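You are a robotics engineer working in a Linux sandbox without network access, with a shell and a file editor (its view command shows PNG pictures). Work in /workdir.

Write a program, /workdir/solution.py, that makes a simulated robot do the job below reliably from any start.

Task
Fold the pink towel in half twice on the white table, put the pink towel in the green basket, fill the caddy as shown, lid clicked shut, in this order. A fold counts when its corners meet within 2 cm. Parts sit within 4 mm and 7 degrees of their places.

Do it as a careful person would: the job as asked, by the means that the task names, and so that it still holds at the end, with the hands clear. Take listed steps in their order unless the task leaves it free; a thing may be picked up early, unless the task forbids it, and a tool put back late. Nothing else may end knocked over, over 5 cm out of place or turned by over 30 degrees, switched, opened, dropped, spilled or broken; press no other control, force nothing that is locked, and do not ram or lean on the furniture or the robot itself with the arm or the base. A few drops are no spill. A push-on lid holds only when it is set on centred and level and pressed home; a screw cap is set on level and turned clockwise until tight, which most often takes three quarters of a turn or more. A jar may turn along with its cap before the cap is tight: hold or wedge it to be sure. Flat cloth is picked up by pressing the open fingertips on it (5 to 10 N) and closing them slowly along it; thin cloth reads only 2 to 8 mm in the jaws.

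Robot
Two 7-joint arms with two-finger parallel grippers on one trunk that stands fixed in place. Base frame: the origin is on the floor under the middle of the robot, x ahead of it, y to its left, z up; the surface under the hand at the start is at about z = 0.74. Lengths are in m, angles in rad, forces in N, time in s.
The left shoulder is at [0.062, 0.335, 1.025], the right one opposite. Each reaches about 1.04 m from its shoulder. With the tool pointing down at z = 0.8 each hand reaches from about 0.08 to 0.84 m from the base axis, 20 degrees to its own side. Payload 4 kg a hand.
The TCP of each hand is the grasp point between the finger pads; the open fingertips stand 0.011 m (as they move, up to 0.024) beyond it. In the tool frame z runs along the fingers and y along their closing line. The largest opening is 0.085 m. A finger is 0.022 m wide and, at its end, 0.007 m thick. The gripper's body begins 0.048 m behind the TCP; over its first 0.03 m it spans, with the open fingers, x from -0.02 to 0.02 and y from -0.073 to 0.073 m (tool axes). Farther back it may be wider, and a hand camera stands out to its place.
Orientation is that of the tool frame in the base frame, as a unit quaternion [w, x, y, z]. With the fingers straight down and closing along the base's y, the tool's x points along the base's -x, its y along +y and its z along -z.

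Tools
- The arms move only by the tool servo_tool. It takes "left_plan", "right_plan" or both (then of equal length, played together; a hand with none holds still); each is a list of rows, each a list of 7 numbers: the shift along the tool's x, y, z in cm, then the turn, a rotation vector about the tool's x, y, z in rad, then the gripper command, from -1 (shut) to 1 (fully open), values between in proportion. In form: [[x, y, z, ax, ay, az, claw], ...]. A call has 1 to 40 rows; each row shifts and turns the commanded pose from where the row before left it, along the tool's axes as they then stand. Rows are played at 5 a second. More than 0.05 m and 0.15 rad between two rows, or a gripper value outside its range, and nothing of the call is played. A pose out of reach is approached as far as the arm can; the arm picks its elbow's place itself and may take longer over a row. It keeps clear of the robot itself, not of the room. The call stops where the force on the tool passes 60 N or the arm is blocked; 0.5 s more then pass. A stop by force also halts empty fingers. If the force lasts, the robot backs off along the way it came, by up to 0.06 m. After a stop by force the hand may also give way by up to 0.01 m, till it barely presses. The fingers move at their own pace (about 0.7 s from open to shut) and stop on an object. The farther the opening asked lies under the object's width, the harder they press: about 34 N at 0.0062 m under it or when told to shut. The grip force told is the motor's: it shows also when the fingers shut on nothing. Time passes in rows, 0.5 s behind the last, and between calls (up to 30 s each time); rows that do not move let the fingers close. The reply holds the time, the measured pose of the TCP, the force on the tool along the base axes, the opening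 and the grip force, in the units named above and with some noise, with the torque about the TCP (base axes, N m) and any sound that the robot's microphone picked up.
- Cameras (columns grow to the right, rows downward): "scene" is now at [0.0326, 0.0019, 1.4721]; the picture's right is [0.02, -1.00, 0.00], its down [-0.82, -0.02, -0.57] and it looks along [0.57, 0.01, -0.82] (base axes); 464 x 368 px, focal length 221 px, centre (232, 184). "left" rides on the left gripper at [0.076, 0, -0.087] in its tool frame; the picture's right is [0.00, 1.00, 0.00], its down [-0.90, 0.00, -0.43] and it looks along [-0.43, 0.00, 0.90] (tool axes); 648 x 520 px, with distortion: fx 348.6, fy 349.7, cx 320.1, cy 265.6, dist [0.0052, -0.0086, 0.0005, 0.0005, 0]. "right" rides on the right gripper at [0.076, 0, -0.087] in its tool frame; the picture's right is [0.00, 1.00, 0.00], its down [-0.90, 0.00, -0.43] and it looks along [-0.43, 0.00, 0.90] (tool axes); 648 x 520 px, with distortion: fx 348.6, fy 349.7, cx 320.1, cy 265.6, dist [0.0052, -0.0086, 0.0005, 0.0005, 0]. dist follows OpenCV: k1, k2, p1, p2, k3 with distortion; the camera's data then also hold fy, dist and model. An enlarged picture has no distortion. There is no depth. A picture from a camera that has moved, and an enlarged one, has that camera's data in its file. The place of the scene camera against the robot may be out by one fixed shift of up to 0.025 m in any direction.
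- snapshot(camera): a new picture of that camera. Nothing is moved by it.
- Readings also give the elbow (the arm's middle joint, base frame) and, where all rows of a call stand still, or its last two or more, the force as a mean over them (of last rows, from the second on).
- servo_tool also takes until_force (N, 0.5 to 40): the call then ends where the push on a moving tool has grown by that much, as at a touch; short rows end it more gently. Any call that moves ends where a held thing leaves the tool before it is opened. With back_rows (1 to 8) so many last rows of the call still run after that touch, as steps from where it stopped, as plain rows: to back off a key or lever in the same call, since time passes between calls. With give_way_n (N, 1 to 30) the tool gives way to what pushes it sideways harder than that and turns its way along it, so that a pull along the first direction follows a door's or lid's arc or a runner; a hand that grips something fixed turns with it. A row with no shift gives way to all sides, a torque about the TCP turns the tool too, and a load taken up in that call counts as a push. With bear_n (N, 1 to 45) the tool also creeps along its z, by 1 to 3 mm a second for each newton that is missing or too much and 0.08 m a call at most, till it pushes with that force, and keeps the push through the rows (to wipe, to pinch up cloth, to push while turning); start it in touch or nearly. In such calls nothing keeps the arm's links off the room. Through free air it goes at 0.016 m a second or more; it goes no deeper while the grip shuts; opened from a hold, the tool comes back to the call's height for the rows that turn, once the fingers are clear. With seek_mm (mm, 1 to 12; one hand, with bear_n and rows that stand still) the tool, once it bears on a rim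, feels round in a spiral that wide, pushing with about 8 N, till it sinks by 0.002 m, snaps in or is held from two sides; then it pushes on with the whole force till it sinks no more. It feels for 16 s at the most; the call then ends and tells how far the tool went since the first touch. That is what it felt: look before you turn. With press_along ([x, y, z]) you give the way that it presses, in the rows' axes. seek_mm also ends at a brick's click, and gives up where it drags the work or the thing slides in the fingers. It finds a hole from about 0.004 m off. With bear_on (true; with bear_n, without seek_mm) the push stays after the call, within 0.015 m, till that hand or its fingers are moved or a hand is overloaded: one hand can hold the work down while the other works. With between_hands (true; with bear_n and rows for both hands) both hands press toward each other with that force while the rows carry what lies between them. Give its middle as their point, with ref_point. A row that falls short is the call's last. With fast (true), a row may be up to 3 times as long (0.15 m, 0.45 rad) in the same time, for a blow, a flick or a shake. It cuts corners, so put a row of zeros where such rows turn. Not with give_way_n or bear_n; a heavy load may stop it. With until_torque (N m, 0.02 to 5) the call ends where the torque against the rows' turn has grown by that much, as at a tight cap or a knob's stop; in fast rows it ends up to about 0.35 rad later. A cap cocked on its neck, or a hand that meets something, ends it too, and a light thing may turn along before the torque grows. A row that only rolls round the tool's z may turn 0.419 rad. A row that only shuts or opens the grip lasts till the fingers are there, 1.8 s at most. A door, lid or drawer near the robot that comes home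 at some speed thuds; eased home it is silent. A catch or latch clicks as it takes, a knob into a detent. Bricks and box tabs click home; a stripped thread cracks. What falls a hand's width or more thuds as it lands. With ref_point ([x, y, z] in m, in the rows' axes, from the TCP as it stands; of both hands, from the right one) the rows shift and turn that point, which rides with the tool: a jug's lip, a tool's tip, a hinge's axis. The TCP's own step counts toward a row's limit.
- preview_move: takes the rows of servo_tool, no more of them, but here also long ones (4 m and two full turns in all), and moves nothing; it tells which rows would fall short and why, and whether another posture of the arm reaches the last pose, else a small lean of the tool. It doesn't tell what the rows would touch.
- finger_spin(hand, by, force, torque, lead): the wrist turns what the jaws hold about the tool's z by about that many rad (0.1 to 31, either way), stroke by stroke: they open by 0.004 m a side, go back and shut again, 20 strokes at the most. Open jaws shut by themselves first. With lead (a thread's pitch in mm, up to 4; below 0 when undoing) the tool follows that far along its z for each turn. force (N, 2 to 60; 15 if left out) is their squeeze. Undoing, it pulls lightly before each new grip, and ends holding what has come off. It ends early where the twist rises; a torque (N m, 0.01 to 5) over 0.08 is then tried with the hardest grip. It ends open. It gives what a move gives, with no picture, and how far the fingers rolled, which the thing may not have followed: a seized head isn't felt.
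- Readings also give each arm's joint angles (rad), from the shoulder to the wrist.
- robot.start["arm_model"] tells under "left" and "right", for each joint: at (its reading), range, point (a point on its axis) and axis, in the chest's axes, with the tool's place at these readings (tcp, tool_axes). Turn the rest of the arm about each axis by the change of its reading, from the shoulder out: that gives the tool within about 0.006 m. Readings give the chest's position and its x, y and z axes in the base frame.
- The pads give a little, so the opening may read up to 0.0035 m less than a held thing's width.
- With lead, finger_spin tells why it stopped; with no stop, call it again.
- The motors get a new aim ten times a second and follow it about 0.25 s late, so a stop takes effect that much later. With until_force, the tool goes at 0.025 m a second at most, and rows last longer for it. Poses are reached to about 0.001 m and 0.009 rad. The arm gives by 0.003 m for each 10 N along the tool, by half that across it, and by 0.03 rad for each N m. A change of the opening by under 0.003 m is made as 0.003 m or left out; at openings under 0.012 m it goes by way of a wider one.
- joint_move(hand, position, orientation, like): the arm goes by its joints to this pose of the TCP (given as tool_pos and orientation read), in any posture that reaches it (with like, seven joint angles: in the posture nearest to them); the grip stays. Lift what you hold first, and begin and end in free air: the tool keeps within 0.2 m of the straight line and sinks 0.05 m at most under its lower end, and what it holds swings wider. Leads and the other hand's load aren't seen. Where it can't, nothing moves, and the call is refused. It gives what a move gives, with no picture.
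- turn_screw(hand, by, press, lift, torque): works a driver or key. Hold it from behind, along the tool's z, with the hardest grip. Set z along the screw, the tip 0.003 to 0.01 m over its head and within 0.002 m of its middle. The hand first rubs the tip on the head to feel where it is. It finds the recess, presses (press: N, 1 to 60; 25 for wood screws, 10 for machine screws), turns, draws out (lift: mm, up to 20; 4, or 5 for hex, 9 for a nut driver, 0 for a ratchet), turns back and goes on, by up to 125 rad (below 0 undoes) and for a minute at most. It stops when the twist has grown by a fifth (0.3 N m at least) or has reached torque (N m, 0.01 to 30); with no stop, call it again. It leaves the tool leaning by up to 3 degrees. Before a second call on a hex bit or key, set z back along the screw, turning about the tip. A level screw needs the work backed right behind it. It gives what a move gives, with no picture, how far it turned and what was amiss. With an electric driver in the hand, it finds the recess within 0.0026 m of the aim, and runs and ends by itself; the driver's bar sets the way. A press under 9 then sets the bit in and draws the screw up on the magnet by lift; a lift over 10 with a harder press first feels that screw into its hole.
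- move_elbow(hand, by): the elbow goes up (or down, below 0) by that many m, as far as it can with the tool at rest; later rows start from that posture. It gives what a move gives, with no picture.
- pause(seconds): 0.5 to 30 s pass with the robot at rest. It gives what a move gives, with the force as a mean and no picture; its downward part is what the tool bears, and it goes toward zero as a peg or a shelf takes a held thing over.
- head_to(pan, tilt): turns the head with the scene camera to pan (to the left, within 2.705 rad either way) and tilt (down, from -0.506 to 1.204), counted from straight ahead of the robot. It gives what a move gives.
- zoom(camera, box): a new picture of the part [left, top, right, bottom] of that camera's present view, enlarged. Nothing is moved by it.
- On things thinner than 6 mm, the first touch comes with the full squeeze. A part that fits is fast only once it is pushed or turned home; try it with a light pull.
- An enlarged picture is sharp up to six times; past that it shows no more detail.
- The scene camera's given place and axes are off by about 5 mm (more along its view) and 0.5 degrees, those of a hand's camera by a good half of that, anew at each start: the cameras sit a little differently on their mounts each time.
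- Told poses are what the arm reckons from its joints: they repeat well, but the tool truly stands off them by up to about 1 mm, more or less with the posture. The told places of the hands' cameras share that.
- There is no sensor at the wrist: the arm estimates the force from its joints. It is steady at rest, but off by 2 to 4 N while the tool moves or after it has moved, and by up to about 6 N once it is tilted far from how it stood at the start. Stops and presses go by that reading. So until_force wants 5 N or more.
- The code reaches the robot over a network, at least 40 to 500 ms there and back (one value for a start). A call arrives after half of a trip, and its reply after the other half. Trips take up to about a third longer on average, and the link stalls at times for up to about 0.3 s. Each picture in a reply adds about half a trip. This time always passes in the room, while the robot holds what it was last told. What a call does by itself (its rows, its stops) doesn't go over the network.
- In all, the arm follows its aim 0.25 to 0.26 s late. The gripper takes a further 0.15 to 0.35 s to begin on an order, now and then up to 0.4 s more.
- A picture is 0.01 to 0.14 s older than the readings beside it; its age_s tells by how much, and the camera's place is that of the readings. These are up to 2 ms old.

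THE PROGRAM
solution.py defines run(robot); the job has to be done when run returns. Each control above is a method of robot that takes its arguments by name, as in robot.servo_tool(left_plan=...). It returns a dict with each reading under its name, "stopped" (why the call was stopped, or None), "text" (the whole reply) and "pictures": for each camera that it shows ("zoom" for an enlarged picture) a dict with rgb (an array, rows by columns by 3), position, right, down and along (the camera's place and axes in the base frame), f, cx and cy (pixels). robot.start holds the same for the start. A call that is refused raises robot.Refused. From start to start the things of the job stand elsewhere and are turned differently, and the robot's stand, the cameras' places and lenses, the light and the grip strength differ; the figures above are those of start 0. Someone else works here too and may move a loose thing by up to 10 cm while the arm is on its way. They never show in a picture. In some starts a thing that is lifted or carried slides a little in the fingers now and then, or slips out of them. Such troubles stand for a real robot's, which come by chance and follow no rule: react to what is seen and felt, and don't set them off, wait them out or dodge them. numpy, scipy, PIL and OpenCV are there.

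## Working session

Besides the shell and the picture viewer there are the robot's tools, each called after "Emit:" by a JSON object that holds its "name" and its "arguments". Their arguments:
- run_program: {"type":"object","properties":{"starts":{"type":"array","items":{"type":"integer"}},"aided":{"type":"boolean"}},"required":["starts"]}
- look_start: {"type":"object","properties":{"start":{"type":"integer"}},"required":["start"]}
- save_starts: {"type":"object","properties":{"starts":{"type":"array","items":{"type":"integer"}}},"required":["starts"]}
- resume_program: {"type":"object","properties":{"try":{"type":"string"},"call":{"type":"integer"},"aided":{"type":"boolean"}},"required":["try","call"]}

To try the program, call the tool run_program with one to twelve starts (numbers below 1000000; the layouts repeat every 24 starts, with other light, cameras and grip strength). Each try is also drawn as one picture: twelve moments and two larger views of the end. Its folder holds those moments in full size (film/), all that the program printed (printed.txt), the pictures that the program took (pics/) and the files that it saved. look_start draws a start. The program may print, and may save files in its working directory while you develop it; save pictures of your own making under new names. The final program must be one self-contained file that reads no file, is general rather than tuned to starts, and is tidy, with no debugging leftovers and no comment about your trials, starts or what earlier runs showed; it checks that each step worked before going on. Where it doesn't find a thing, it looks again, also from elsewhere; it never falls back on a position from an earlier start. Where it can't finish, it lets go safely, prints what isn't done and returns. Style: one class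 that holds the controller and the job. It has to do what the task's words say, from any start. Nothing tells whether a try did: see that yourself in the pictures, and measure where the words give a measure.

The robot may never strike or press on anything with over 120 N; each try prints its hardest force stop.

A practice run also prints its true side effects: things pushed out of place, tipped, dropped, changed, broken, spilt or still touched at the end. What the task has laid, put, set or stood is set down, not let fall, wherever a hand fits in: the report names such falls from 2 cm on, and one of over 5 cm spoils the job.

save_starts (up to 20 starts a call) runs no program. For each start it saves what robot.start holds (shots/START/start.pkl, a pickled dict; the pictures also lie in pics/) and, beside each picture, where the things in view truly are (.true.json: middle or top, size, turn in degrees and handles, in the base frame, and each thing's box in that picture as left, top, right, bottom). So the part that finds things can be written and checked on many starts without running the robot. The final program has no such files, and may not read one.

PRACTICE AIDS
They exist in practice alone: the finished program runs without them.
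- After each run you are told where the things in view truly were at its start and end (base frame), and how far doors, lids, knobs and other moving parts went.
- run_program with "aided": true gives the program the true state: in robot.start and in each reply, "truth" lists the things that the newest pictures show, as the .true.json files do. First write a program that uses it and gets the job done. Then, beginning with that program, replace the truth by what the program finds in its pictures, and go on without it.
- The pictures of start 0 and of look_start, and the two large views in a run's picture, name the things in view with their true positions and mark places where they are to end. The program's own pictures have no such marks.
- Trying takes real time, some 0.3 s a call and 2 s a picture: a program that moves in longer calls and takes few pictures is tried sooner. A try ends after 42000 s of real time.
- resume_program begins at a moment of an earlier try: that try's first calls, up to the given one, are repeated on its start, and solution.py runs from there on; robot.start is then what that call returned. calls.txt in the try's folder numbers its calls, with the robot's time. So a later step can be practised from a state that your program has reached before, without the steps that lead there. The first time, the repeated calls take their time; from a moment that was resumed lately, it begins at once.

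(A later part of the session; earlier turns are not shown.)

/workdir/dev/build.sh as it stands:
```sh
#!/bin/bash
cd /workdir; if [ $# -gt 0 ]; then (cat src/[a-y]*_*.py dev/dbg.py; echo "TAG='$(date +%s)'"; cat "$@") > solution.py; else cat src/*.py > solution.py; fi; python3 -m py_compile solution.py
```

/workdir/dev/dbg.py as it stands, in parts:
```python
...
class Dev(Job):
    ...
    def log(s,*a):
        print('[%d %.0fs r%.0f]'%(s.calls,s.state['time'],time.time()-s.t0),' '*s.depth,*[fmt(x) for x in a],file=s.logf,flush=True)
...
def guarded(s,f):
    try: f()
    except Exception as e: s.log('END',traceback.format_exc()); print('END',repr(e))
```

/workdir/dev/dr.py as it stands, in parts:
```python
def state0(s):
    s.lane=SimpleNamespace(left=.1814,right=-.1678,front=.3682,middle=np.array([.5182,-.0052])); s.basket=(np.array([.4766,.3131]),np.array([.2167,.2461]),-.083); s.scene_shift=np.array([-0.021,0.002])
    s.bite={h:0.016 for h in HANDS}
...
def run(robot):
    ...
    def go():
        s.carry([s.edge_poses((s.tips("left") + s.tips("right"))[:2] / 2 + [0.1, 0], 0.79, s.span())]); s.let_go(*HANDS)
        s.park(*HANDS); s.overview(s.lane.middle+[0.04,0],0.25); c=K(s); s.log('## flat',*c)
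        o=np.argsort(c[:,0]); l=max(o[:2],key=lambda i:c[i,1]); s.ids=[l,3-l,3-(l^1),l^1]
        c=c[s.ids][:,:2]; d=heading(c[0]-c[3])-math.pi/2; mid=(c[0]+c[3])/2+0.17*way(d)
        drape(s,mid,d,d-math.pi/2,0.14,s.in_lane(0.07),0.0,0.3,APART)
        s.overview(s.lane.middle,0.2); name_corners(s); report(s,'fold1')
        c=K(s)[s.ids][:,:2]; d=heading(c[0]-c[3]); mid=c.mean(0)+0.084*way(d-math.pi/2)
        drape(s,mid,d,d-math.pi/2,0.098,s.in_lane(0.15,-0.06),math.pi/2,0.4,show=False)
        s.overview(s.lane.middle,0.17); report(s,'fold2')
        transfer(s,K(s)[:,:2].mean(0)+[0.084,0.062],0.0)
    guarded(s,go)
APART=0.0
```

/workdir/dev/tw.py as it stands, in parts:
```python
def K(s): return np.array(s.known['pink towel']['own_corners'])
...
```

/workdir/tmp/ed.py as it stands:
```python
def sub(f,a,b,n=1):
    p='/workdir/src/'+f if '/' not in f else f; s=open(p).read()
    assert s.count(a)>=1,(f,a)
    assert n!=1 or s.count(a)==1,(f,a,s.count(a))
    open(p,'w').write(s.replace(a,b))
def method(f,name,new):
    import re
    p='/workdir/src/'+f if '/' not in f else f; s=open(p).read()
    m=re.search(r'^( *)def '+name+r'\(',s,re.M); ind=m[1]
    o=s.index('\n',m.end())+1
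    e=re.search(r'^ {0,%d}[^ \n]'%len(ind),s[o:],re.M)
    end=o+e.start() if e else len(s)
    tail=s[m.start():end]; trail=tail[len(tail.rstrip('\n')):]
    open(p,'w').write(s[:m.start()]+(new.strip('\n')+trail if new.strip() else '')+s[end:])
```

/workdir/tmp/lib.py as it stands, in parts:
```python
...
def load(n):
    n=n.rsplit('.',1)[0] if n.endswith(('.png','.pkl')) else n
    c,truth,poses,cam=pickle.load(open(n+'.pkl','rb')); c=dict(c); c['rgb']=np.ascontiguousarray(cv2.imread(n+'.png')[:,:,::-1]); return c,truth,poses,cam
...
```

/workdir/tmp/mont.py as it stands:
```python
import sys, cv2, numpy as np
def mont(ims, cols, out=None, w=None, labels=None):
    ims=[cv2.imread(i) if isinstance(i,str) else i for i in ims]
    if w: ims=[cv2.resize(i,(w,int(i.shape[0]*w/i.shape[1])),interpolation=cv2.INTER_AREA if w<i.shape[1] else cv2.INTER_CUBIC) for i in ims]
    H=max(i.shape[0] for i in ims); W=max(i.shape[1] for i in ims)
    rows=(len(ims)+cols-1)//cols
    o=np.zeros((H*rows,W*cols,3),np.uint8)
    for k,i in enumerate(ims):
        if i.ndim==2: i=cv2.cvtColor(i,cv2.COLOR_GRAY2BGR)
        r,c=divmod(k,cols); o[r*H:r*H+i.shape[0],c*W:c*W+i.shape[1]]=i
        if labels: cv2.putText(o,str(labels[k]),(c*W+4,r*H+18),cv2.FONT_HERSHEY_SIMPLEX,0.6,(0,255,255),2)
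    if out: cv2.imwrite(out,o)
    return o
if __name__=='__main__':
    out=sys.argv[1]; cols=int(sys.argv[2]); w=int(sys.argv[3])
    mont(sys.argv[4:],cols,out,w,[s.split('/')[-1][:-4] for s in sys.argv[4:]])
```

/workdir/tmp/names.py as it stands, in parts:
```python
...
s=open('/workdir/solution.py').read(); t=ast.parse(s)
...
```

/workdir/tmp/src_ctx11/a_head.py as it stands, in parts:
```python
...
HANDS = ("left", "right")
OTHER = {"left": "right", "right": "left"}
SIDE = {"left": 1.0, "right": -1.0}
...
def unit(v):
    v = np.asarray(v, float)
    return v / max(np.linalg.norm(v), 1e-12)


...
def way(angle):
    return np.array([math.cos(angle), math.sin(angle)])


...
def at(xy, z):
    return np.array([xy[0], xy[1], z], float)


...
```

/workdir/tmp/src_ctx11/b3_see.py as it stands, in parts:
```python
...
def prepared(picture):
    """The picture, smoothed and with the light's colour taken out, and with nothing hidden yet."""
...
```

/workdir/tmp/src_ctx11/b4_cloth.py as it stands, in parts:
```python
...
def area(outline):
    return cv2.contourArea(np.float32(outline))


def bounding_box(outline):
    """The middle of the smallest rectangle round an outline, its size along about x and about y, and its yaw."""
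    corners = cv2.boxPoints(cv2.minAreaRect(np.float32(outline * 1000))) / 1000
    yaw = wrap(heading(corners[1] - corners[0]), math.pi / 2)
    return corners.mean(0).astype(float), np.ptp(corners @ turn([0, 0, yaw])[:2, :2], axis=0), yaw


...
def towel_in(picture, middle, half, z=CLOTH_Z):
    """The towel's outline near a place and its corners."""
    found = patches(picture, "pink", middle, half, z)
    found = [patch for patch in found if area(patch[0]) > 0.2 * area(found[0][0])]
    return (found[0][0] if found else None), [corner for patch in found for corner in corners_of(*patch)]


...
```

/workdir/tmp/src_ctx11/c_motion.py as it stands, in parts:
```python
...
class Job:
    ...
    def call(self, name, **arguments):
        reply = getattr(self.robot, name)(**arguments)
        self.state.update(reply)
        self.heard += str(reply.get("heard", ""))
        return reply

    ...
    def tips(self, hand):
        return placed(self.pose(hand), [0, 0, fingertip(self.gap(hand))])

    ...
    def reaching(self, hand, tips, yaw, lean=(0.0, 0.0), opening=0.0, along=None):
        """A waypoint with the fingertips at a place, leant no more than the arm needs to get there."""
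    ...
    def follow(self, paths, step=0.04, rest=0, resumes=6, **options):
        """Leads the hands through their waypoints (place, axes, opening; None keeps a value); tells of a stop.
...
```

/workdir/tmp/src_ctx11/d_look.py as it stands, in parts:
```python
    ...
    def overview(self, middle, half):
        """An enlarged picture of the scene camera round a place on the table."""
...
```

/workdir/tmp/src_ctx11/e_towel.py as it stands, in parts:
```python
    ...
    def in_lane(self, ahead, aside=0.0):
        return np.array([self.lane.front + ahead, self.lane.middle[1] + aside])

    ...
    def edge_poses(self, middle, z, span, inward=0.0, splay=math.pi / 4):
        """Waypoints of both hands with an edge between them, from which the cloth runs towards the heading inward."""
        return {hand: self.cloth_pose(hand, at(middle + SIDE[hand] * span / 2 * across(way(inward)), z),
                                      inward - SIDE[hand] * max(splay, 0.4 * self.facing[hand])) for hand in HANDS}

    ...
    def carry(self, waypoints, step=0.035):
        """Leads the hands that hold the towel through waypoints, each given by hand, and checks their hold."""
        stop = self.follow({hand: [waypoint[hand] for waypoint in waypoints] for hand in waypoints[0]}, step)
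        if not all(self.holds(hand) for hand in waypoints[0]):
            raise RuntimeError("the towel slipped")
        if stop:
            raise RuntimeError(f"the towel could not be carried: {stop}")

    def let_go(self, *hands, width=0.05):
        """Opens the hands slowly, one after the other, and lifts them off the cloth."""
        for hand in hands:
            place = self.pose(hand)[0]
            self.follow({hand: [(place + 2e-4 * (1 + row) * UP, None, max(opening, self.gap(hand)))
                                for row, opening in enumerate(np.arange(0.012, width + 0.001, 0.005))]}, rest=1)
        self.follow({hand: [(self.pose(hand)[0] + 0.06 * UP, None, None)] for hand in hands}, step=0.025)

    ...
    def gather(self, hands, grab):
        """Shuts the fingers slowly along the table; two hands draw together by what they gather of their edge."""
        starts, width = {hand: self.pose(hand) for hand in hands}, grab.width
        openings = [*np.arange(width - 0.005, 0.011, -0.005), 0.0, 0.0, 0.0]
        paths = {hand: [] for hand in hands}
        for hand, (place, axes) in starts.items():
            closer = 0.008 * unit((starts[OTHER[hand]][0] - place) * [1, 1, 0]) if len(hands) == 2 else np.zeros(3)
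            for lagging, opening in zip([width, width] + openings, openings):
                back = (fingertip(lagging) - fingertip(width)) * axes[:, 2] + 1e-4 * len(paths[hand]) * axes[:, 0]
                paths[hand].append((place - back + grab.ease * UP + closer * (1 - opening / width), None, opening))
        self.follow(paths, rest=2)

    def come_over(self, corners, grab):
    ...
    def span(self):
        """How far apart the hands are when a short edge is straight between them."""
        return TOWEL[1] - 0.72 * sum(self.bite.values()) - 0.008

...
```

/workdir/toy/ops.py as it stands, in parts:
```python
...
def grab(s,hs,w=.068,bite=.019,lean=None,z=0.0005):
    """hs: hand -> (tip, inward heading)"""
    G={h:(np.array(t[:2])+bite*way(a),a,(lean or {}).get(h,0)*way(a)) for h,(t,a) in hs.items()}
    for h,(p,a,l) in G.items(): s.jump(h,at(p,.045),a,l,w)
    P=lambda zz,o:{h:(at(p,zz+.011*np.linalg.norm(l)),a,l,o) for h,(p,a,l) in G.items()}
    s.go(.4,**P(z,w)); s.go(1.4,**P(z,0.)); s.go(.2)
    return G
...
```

View /workdir/tmp/m.png

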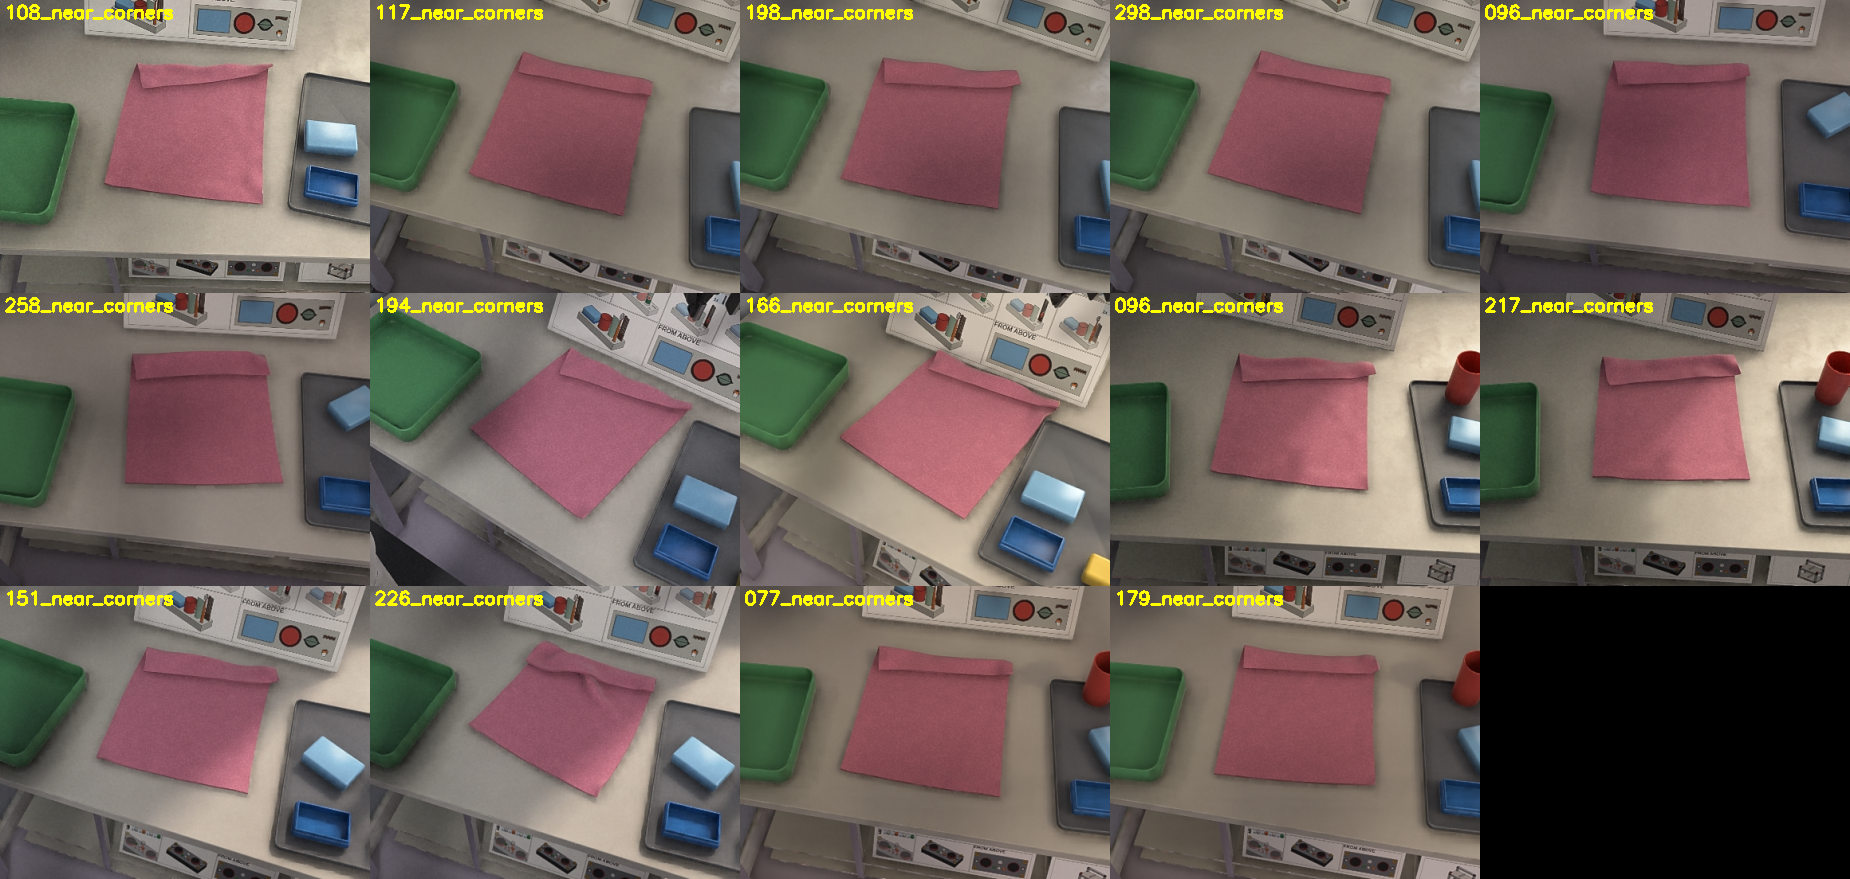

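```bash
cd /workdir && python3 - <<'E'
exec(open('tmp/ed.py').read())
sub('dev/dr.py','''        s.carry([s.edge_poses((s.tips("left") + s.tips("right"))[:2] / 2 + [0.1, 0], 0.79, s.span())]); s.let_go(*HANDS)
''','''        m=(s.tips("left") + s.tips("right"))[:2] / 2
        s.carry([s.edge_poses(m+[0.025,0],0.80,s.span())])
        path=[{h:(*w[:2],o) for h,w in s.edge_poses(m+[d,0],z,s.span()+e).items()} for d,z,e,o in ((0.026,0.8,0,0.014),(0.027,0.8,0,0.018),(0.075,0.79,0.01,0.025),(0.085,0.80,0.02,0.045),(0.07,0.88,0.04,0.045))]
        s.follow({h:[p[h] for p in path] for h in HANDS},step=0.012)
''')
sub('dev/dr.py','APART=0.0','APART=0.085')
sub('dev/dr.py','mid=(c[0]+c[3])/2+0.17*way(d)','mid=(c[0]+c[3])/2+0.163*way(d)')
sub('dev/dr.py','0.14,s.in_lane(0.07),0.0,0.3,APART)','0.148,s.in_lane(0.07),0.0,0.0,APART,w=0.045)')
sub('dev/dr.py','mid=c.mean(0)+0.084*way(d-math.pi/2)','mid=c.mean(0)+0.084*way(d-math.pi/2)-0.005*way(d)')
sub('src/e_towel.py','''            closer = 0.008 * unit((starts[OTHER[hand]][0] - place) * [1, 1, 0]) if len(hands) == 2 else np.zeros(3)''','''            closer = grab.bite / 2 * unit((starts[OTHER[hand]][0] - place) * [1, 1, 0]) if len(hands) == 2 else np.zeros(3)''')
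sub('src/e_towel.py','''        self.follow(paths, rest=2)
''','''        for first in range(0, len(openings), 6):
            self.follow({hand: path[first:first + 6] for hand, path in paths.items()}, rest=2 * (first + 6 >= len(openings)))
''')
E
dev/build.sh dev/tw.py dev/dr.py && python3 tmp/names.py
```

```text
undefined set()
unknown attrs set()
unused {'state9', 'stow', 'finish', 'TAG', 'RUN', 'on_plane'} {'snap', 'work'}
```

Emit:
{"name": "resume_program", "arguments": {"try": "046_start0", "call": 119, "aided": true}}

```text
start 0: the program ran to its end; ended at 441 s after 61 calls; force stops 0; side effects: towel basket was pushed out of place; picture: runs/057_start0/film.png
truly, at the start (base frame, m): pink towel middle [0.487, -0.048, 0.757], its own corners [[0.515, -0.036, 0.743], [0.418, 0.044, 0.744], [0.443, -0.177, 0.743], [0.621, -0.115, 0.744]], 42% lying open; white table top [0.73, -0.31, 0.74], turned -90.0 degrees; green basket top [0.473, 0.22, 0.744], turned -94.0 degrees; wash caddy middle [0.661, -0.01, 0.758], turned -83.0 degrees; blue soap dish middle [0.439, -0.246, 0.754], turned -102.0 degrees; yellow soap middle [0.416, -0.356, 0.757], turned -102.0 degrees; red tooth mug middle [0.657, -0.263, 0.788], turned 134.0 degrees; toothpaste tube middle [0.496, -0.453, 0.802], turned -17.0 degrees; wooden comb middle [0.559, -0.389, 0.819], turned -102.0 degrees; orange toothbrush middle [0.61, -0.415, 0.833], turned -102.0 degrees; soap dish lid middle [0.532, -0.256, 0.755], turned -96.0 degrees; grey toiletries tray middle [0.521, -0.319, 0.762], turned -102.0 degrees; green basket middle [0.473, 0.22, 0.76], turned -94.0 degrees; wash caddy leaflet middle [0.867, -0.018, 0.873], turned -95.0 degrees
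truly, at the end (base frame, m): pink towel middle [0.452, 0.306, 0.764], its own corners [[0.393, 0.248, 0.773], [0.399, 0.259, 0.746], [0.383, 0.275, 0.747], [0.378, 0.252, 0.777]], 21% lying open; white table top [0.73, -0.31, 0.74], turned -90.0 degrees; green basket top [0.477, 0.311, 0.744], turned -94.0 degrees; wash caddy middle [0.435, -0.66, 0.758], turned -90.0 degrees; blue soap dish middle [0.439, -0.246, 0.754], turned -102.0 degrees; yellow soap middle [0.416, -0.356, 0.757], turned -102.0 degrees; red tooth mug middle [0.585, -0.58, 0.784], turned 45.0 degrees; toothpaste tube middle [0.496, -0.453, 0.802], turned -17.0 degrees; wooden comb middle [0.558, -0.388, 0.819], turned -102.0 degrees; orange toothbrush middle [0.61, -0.415, 0.833], turned -102.0 degrees; soap dish lid middle [0.532, -0.256, 0.755], turned -96.0 degrees; grey toiletries tray middle [0.521, -0.319, 0.762], turned -102.0 degrees; green basket middle [0.477, 0.311, 0.76], turned -94.0 degrees
```

```bash
cd /workdir && grep -E '##|gather|carry|!!|END|>' runs/057_start0/log.txt | cut -c1-200; python3 tmp/mont.py tmp/m.png 4 460 runs/057_start0/my/*.png
```

```text
[2 292s r15]  carry (0.0041 0.0041) ([0.6777 0.1283 0.8002] [0.6767 -0.094 0.8003])
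[7 305s r48]  ## flat [0.651 -0.081 0.749] [0.683 0.169 0.756] [0.421 0.125 0.743] [0.448 -0.132 0.743]
[14 332s r127]   gather (0.006 0.0041) ([0.589 0.0966 0.7435] [0.6072 -0.0709 0.7426])
[15 332s r130]  ## pinched [-151 29 -0] [84 66 13] [43 -179 6] [-121 -228 -0]
[16 336s r162]  carry (0.0055 0.0041) ([0.5863 0.0979 0.9323] [0.6044 -0.07 0.9334])
[17 336s r166]  ## hang [-7 41 -154] [5 46 -154] [38 -202 -147] [31 -205 -148]
[18 341s r217]  carry (0.0055 0.0041) ([0.4683 0.0805 0.843] [0.468 -0.0913 0.8432])
[19 341s r223]  ## half [-82 42 -100] [-42 47 -100] [-41 -206 -100] [-83 -215 -100]
[20 344s r268]  carry (0.0055 0.0041) ([0.5854 0.0794 0.755] [0.5865 -0.0901 0.7552])
[21 344s r273]  ## down [-149 42 -12] [-111 47 -12] [-103 -207 -12] [-145 -217 -12]
[28 368s r371]  ## fold1 D-A [-38 -5 0] C-B [-41 -10 0] AB 254
[34 383s r482]   gather (0.012) ([0.5424 -0.0107 0.746])
[35 386s r511]  carry (0.0103) ([0.5397 -0.0057 0.8789])
[36 390s r554]  carry (0.0103) ([0.5176 -0.0456 0.8092])
[37 392s r577]  carry (0.0108) ([0.5185 0.0322 0.7549])
[42 400s r621]  ## fold2 A [0.47 -0.074 0.743] D C B [-36 26 0] [-39 -8 21] [-23 -11 20] spread 44
[46 410s r664]   > servo_tool stopped in row 7 (left hand): the force on the tool changed by as much as was asked; the commanded pose now li
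[49 418s r804]   gather (0.0187) ([0.5309 -0.0117 0.7551])
[50 418s r810]  ## pinched [-61 -65 -12] [-76 -62 -6] [-83 -63 19] [-68 -61 20]
[51 421s r859]  carry (0.018) ([0.5277 -0.009 0.872])
[52 421s r866]  ## hang [-69 -47 -71] [-75 -36 -66] [-78 -59 -22] [-63 -56 -27]
[53 425s r951]  carry (0.018) ([0.4774 0.3129 0.81])
[54 427s r989]  carry (0.018) ([0.4772 0.3131 0.7626])
[55 427s r996]  ## down [-70 -44 -17] [-89 -32 -16] [-86 -60 13] [-70 -60 7]
[61 441s r1098]  ## basket A [0.399 0.259 0.746] (in,left) D C B [-17 15 1] [-20 -9 31] [-5 -11 27] spread 29
```

View /workdir/tmp/m.png

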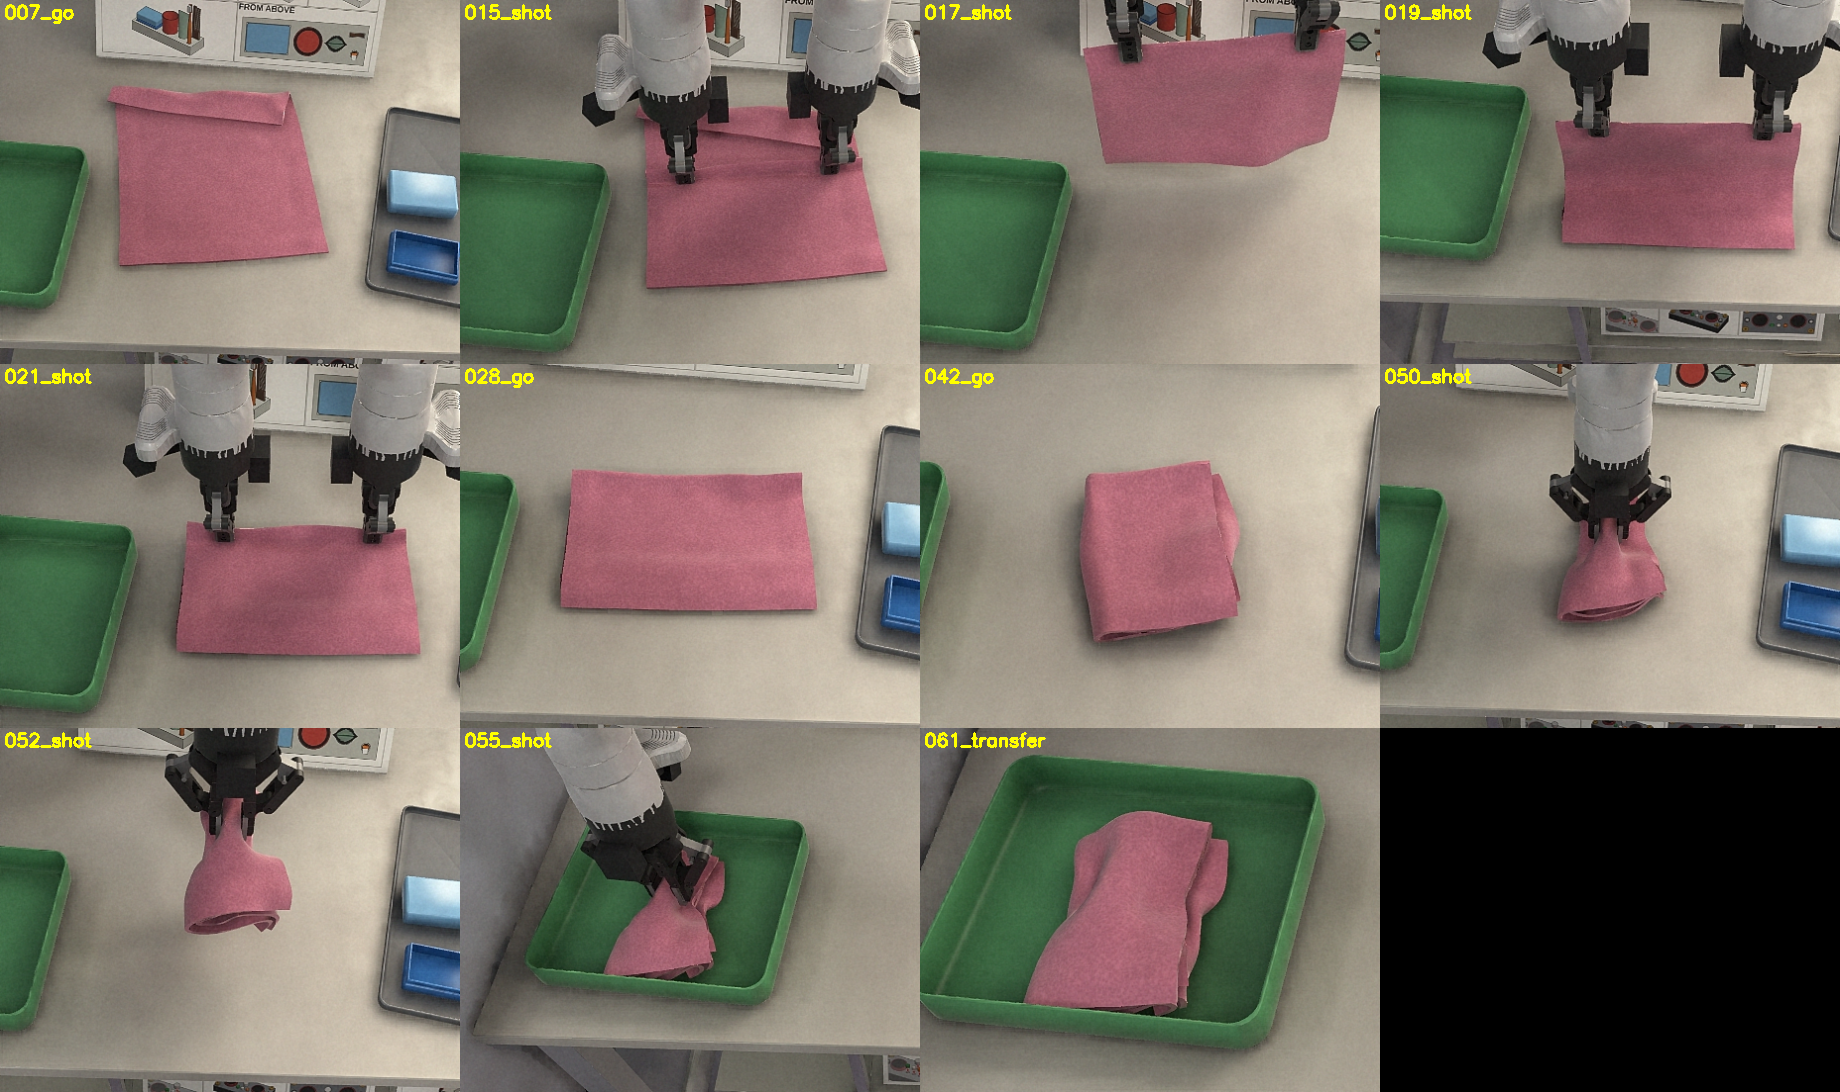

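```bash
cd /workdir && ls runs/057_start0/film runs/057_start0/pics | head -40; python3 - <<'E'
import cv2,numpy as np
a=[cv2.imread(f'runs/057_start0/my/{n}.png') for n in ('019_shot','028_go','042_go')]
def cr(im,box):
    c=im[box[1]:box[3],box[0]:box[2]]; c=cv2.resize(c,(620,480),interpolation=cv2.INTER_CUBIC); g=cv2.cvtColor(c,cv2.COLOR_BGR2GRAY); return cv2.createCLAHE(6,(3,3)).apply(cv2.GaussianBlur(g,(0,0),2))
cv2.imwrite('tmp/m.png',np.hstack([cr(a[0],(150,80,450,300)),cr(a[1],(80,80,380,300)),cr(a[2],(110,80,380,300))]))
E
```

```text
runs/057_start0/film:
00_289s.png
01_290s.png
02_312s.png
03_312s.png
04_329s.png
05_347s.png
06_368s.png
07_389s.png
08_413s.png
09_413s.png
10_436s.png
11_441s.png

runs/057_start0/pics:
150_zoom.json
150_zoom.png
151_scene.json
151_scene.png
157_zoom.json
157_zoom.png
167_zoom.json
167_zoom.png
169_zoom.json
169_zoom.png
171_zoom.json
171_zoom.png
173_zoom.json
173_zoom.png
182_zoom.json
182_zoom.png
197_zoom.json
197_zoom.png
206_zoom.json
206_zoom.png
208_zoom.json
208_zoom.png
211_zoom.json
211_zoom.png
218_zoom.json
```

View /workdir/tmp/m.png

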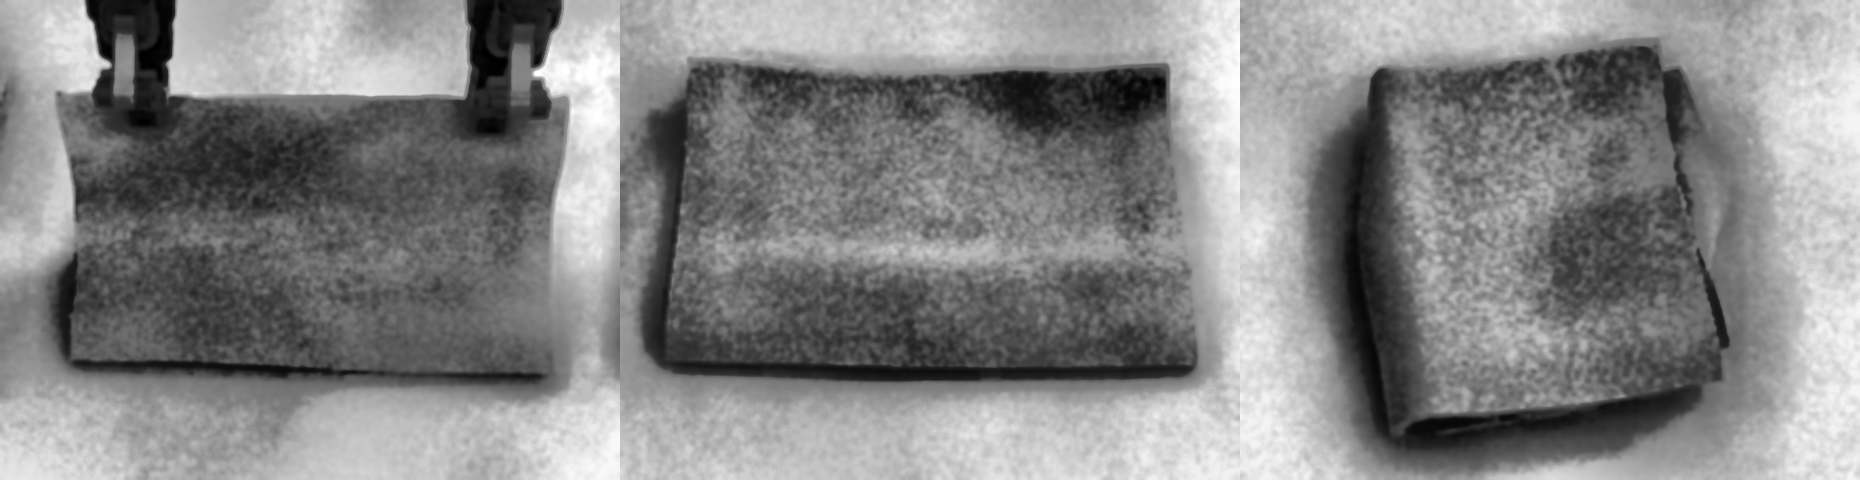

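View /workdir/runs/057_start0/film.png

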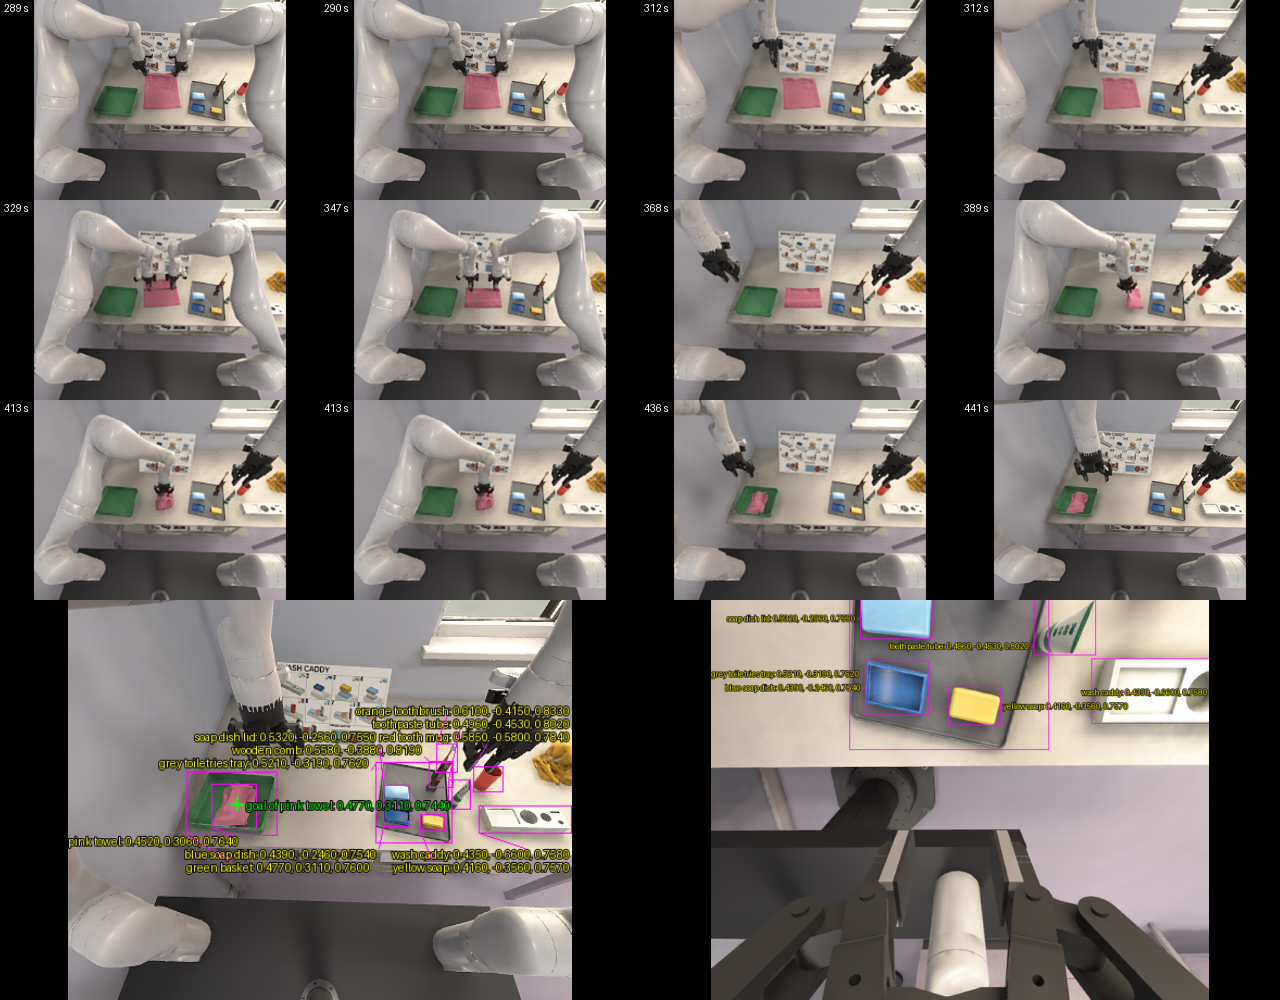

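```bash
cd /workdir && cat tmp/lib.py | head -40; python3 - <<'E'
exec(open('tmp/lib.py').read())
import pickle
for f in ('runs/057_start0/my/028_go','runs/057_start0/my/042_go','runs/055_start9/my/002_go','runs/055_start9/my/023_go'):
    d=pickle.load(open(f+'.pkl','rb')); p=prepared({**d[0],'rgb':cv2.imread(f+'.png')[:,:,::-1]})
    t=[x for x in d[1] if x['name']=='pink towel'][0]
    o,c=towel_in(p,np.array(t['centre'][:2]),0.25,0.748); print(bounding_box(o),area(o),t)
E
```

```text
import sys,glob,pickle,json,os
sys.path.insert(0,'/workdir/tmp')
src=''.join(open(f).read() for f in sorted(glob.glob('/workdir/src/[a-y]*_*.py')))
exec(compile(src,'src','exec'))
np.set_printoptions(precision=4,suppress=True,linewidth=200)
def load(n):
    n=n.rsplit('.',1)[0] if n.endswith(('.png','.pkl')) else n
    c,truth,poses,cam=pickle.load(open(n+'.pkl','rb')); c=dict(c); c['rgb']=np.ascontiguousarray(cv2.imread(n+'.png')[:,:,::-1]); return c,truth,poses,cam
def TT(truth,name):
    for t in truth or []:
        if t['name']==name and ('centre' in t or 'table' in name): return t
def save(n,rgb): cv2.imwrite(n,np.ascontiguousarray(rgb[:,:,::-1]) if rgb.ndim==3 else rgb)
def mont(ims,cols,w=None):
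    ims=[np.dstack([i]*3) if i.ndim==2 else i for i in ims]
    if w: ims=[cv2.resize(i,(w,int(i.shape[0]*w/i.shape[1])),interpolation=cv2.INTER_AREA) for i in ims]
    H=max(i.shape[0] for i in ims); W=max(i.shape[1] for i in ims); rows=-(-len(ims)//cols); o=np.zeros((rows*H,cols*W,3),np.uint8)
    for k,i in enumerate(ims): o[k//cols*H:k//cols*H+i.shape[0],k%cols*W:k%cols*W+i.shape[1]]=i
    return o
def label(im,t,y=14,c=(255,255,0)):
    im=np.ascontiguousarray(im); cv2.putText(im,str(t),(3,y),0,0.5,c,1,cv2.LINE_AA); return im
NAMES={'dish':'blue soap dish','soap':'yellow soap','lid':'soap dish lid','mug':'red tooth mug','tube':'toothpaste tube','comb':'wooden comb','brush':'orange toothbrush'}
_mv={}
def gap_at(n,hand):
    d=n.split('/my/')[0]; k=int(n.split('/my/')[1].split('_')[0])
    if d not in _mv:
        L=[]; f=open(d+'/moves.pkl','rb')
        while True:
            try: L.append(pickle.load(f))
            except EOFError: break
        _mv[d]=L
    return [m for m in _mv[d] if m[0]<k][-1][4][hand+'_opening']
def view(n,mount=None):
    p,truth,poses,cam=load(n); p=prepared(p if mount is None else remounted(p,mount)); p['truth']=truth; p['poses']=poses; p['file']=n
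    if cam!='scene': p['gap']=gap_at(n,cam); p=hidden(p,[placed(poses[cam],b) for b in fingers(p['gap'])],5)
    return p
def tpose(truth,key):
    t=TT(truth,NAMES.get(key,'wash caddy'))
    if t is None: return None
    P=standing(t['centre'],t['foot_top_z'][0],math.radians(t['yaw']))
    return (placed(P,[0,0.0025,0]),P[1]) if key=='brush' else P
(array([ 0.5459, -0.0039]), array([0.1873, 0.2677]), 0.01195166738397102) 0.04804499961201322 {'name': 'pink towel', 'centre': [0.52, -0.004, 0.748], 'corners': [[0.436, 0.121, 0.743], [0.44, -0.138, 0.743], [0.594, -0.128, 0.773], [0.597, 0.123, 0.764]], 'top_z': 0.774, 'own_corners': [[0.481, -0.128, 0.743], [0.474, 0.126, 0.743], [0.436, 0.121, 0.743], [0.44, -0.138, 0.743]], 'lies_open': 0.51}
(array([ 0.5357, -0.0164]), array([0.1871, 0.1516]), 0.1789167742253357) 0.024714500731848197 {'name': 'pink towel', 'centre': [0.503, -0.018, 0.754], 'corners': [[0.413, 0.036, 0.746], [0.431, -0.082, 0.764], [0.589, -0.071, 0.756], [0.577, 0.05, 0.766]], 'top_z': 0.781, 'own_corners': [[0.447, -0.085, 0.763], [0.47, -0.074, 0.743], [0.434, -0.048, 0.743], [0.431, -0.082, 0.764]], 'lies_open': 0.27}
(array([0.5438, 0.0167]), array([0.1795, 0.2624]), 0.05749059158370384) 0.04467100079506278 {'name': 'pink towel', 'centre': [0.541, 0.025, 0.747], 'corners': [[0.454, 0.147, 0.743], [0.475, -0.111, 0.743], [0.625, -0.098, 0.744], [0.614, 0.156, 0.756]], 'top_z': 0.77, 'own_corners': [[0.468, -0.102, 0.755], [0.454, 0.141, 0.751], [0.454, 0.147, 0.743], [0.475, -0.111, 0.743]], 'lies_open': 0.5}
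(array([0.5467, 0.0544]), array([0.1887, 0.1463]), -0.03446901698318472) 0.024691500998233768 {'name': 'pink towel', 'centre': [0.539, 0.064, 0.752], 'corners': [[0.47, 0.132, 0.75], [0.463, -0.008, 0.746], [0.62, -0.008, 0.751], [0.625, 0.115, 0.766]], 'top_z': 0.771, 'own_corners': [[0.461, -0.002, 0.762], [0.459, 0.027, 0.743], [0.455, 0.003, 0.743], [0.463, -0.008, 0.746]], 'lies_open': 0.27}
```

```bash
cd /workdir
cat > dev/dr2.py <<'E'
def run(robot):
    s=Dev(robot); state0(s); s.ids=[2,1,0,3]
    def go():
        def P(x,z,ln=0.0): return {h:s.reaching(h,at([x,-0.005+SIDE[h]*0.0845],z),SIDE[h]*math.pi/2,(-ln,0.0)) for h in HANDS}
        def rec(tag):
            s.overview(np.array([0.5,0]),0.22); c=K(s)[s.ids]; t=(s.tips('left')+s.tips('right'))/2
            s.log('##',tag,'near',((c[[0,3]]-t)*1000).round().ravel(),'far-near',((c[[1,2]]-c[[0,3]])*1000).round().ravel())
        def lay(tag,path,step=0.02):
            s.carry([P(path[0][0],0.925)],0.03); s.call('pause',seconds=1.0); rec(tag+' hang')
            s.carry([P(*p) for p in path[1:]],step); rec(tag)
            s.carry([P(path[-1][0]-0.01,0.80),P(path[-1][0]-0.09,0.925)],0.03)
        lay('shallow',[(0.36,0.925),(0.37,0.905),(0.44,0.875),(0.50,0.825),(0.56,0.775),(0.59,0.755)])
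        lay('steep',[(0.38,0.925),(0.388,0.903),(0.468,0.844),(0.556,0.777),(0.586,0.755)])
        lay('back',[(0.64,0.925),(0.63,0.905),(0.56,0.875),(0.50,0.825),(0.44,0.775),(0.41,0.755)][:6])
        lay('shallow+lean',[(0.35,0.925),(0.36,0.905),(0.45,0.88,0.2),(0.51,0.825,0.3),(0.56,0.775,0.4),(0.59,0.755,0.4)],0.035)
    guarded(s,go)
E
python3 - <<'E'
exec(open('/workdir/tmp/ed.py').read())
import os; os.chdir('/workdir')
sub('dev/dr2.py','''s.carry([P(path[-1][0]-0.01,0.80),P(path[-1][0]-0.09,0.925)],0.03)''','''k=np.sign(path[-1][0]-path[0][0]); s.carry([P(path[-1][0]-0.01*k,0.80),P(path[-1][0]-0.09*k,0.925)],0.03)''')
E
dev/build.sh dev/tw.py dev/dr.py dev/dr2.py && python3 tmp/names.py
```

```text
undefined set()
unknown attrs set()
unused {'stow', 'finish', 'on_plane', 'state9', 'TAG', 'RUN'} {'snap', 'work'}
```

Emit:
{"name": "resume_program", "arguments": {"try": "057_start0", "call": 16, "aided": true}}

```text
start 0: the program ran to its end; ended at 41 s after 1 calls; force stops 0; side effects: none; picture: runs/058_start0/film.png
truly, at the start (base frame, m): pink towel middle [0.487, -0.048, 0.757], its own corners [[0.515, -0.036, 0.743], [0.418, 0.044, 0.744], [0.443, -0.177, 0.743], [0.621, -0.115, 0.744]], 42% lying open; white table top [0.73, -0.31, 0.74], turned -90.0 degrees; green basket top [0.473, 0.22, 0.744], turned -94.0 degrees; wash caddy middle [0.661, -0.01, 0.758], turned -83.0 degrees; blue soap dish middle [0.439, -0.246, 0.754], turned -102.0 degrees; yellow soap middle [0.416, -0.356, 0.757], turned -102.0 degrees; red tooth mug middle [0.657, -0.263, 0.788], turned 134.0 degrees; toothpaste tube middle [0.496, -0.453, 0.802], turned -17.0 degrees; wooden comb middle [0.559, -0.389, 0.819], turned -102.0 degrees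; orange toothbrush middle [0.61, -0.415, 0.833], turned -102.0 degrees; soap dish lid middle [0.532, -0.256, 0.755], turned -96.0 degrees; grey toiletries tray middle [0.521, -0.319, 0.762], turned -102.0 degrees; green basket middle [0.473, 0.22, 0.76], turned -94.0 degrees; wash caddy leaflet middle [0.867, -0.018, 0.873], turned -95.0 degrees
truly, at the end (base frame, m): pink towel middle [0.487, -0.048, 0.757], its own corners [[0.515, -0.036, 0.743], [0.418, 0.044, 0.744], [0.443, -0.177, 0.743], [0.621, -0.115, 0.744]], 42% lying open; white table top [0.73, -0.31, 0.74], turned -90.0 degrees; green basket top [0.473, 0.22, 0.744], turned -94.0 degrees; wash caddy middle [0.661, -0.01, 0.758], turned -83.0 degrees; blue soap dish middle [0.439, -0.246, 0.754], turned -102.0 degrees; yellow soap middle [0.416, -0.356, 0.757], turned -102.0 degrees; red tooth mug middle [0.657, -0.263, 0.788], turned 134.0 degrees; toothpaste tube middle [0.496, -0.453, 0.802], turned -17.0 degrees; wooden comb middle [0.559, -0.389, 0.819], turned -102.0 degrees; orange toothbrush middle [0.61, -0.415, 0.833], turned -102.0 degrees; soap dish lid middle [0.532, -0.256, 0.755], turned -96.0 degrees; green basket middle [0.473, 0.22, 0.76], turned -94.0 degrees; grey toiletries tray middle [0.521, -0.319, 0.762], turned -102.0 degrees
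END RuntimeError('the towel slipped')
```

```bash
cd /workdir && sed -n '118,185p' runs/057_start0/calls.txt | cut -c1-50 | paste - - -
```

```text
118 289.4 s zoom	119 289.9 s zoom	120 290.3 s snapshot
121 291.7 s servo_tool	122 295.9 s servo_tool	123 297.3 s servo_tool
124 301.2 s joint_move	125 305.2 s joint_move	126 305.5 s zoom
127 312.2 s joint_move	128 318.5 s joint_move	129 320.4 s servo_tool
130 322.4 s servo_tool	131 324.8 s servo_tool	132 329.3 s servo_tool
133 331.6 s servo_tool	134 331.9 s zoom	135 335.6 s servo_tool
136 335.9 s zoom	137 340.7 s servo_tool	138 341.1 s zoom
139 344.2 s servo_tool	140 344.5 s zoom	141 347.3 s servo_tool
142 351.1 s servo_tool	143 352.5 s servo_tool	144 354.1 s servo_tool
145 360.8 s joint_move	146 367.6 s joint_move	147 367.9 s zoom
148 371.2 s joint_move	149 373.0 s servo_tool	150 374.2 s servo_tool
151 377.0 s servo_tool	152 380.2 s servo_tool	153 383.4 s servo_tool
154 385.9 s servo_tool	155 389.5 s servo_tool	156 391.9 s servo_tool
157 394.6 s servo_tool	158 396.0 s servo_tool	159 397.8 s servo_tool
160 400.1 s joint_move	161 400.4 s zoom	162 403.6 s joint_move
163 405.4 s servo_tool	164 407.4 s servo_tool	165 409.8 s servo_tool
166 413.1 s servo_tool	167 416.1 s servo_tool	168 417.9 s servo_tool
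169 418.2 s zoom	170 420.6 s servo_tool	171 420.9 s zoom
172 424.8 s servo_tool	173 426.6 s servo_tool	174 426.9 s zoom
175 433.1 s servo_tool	176 434.5 s servo_tool	177 436.2 s servo_tool
178 438.1 s joint_move	179 440.6 s servo_tool	180 440.9 s zoom
```

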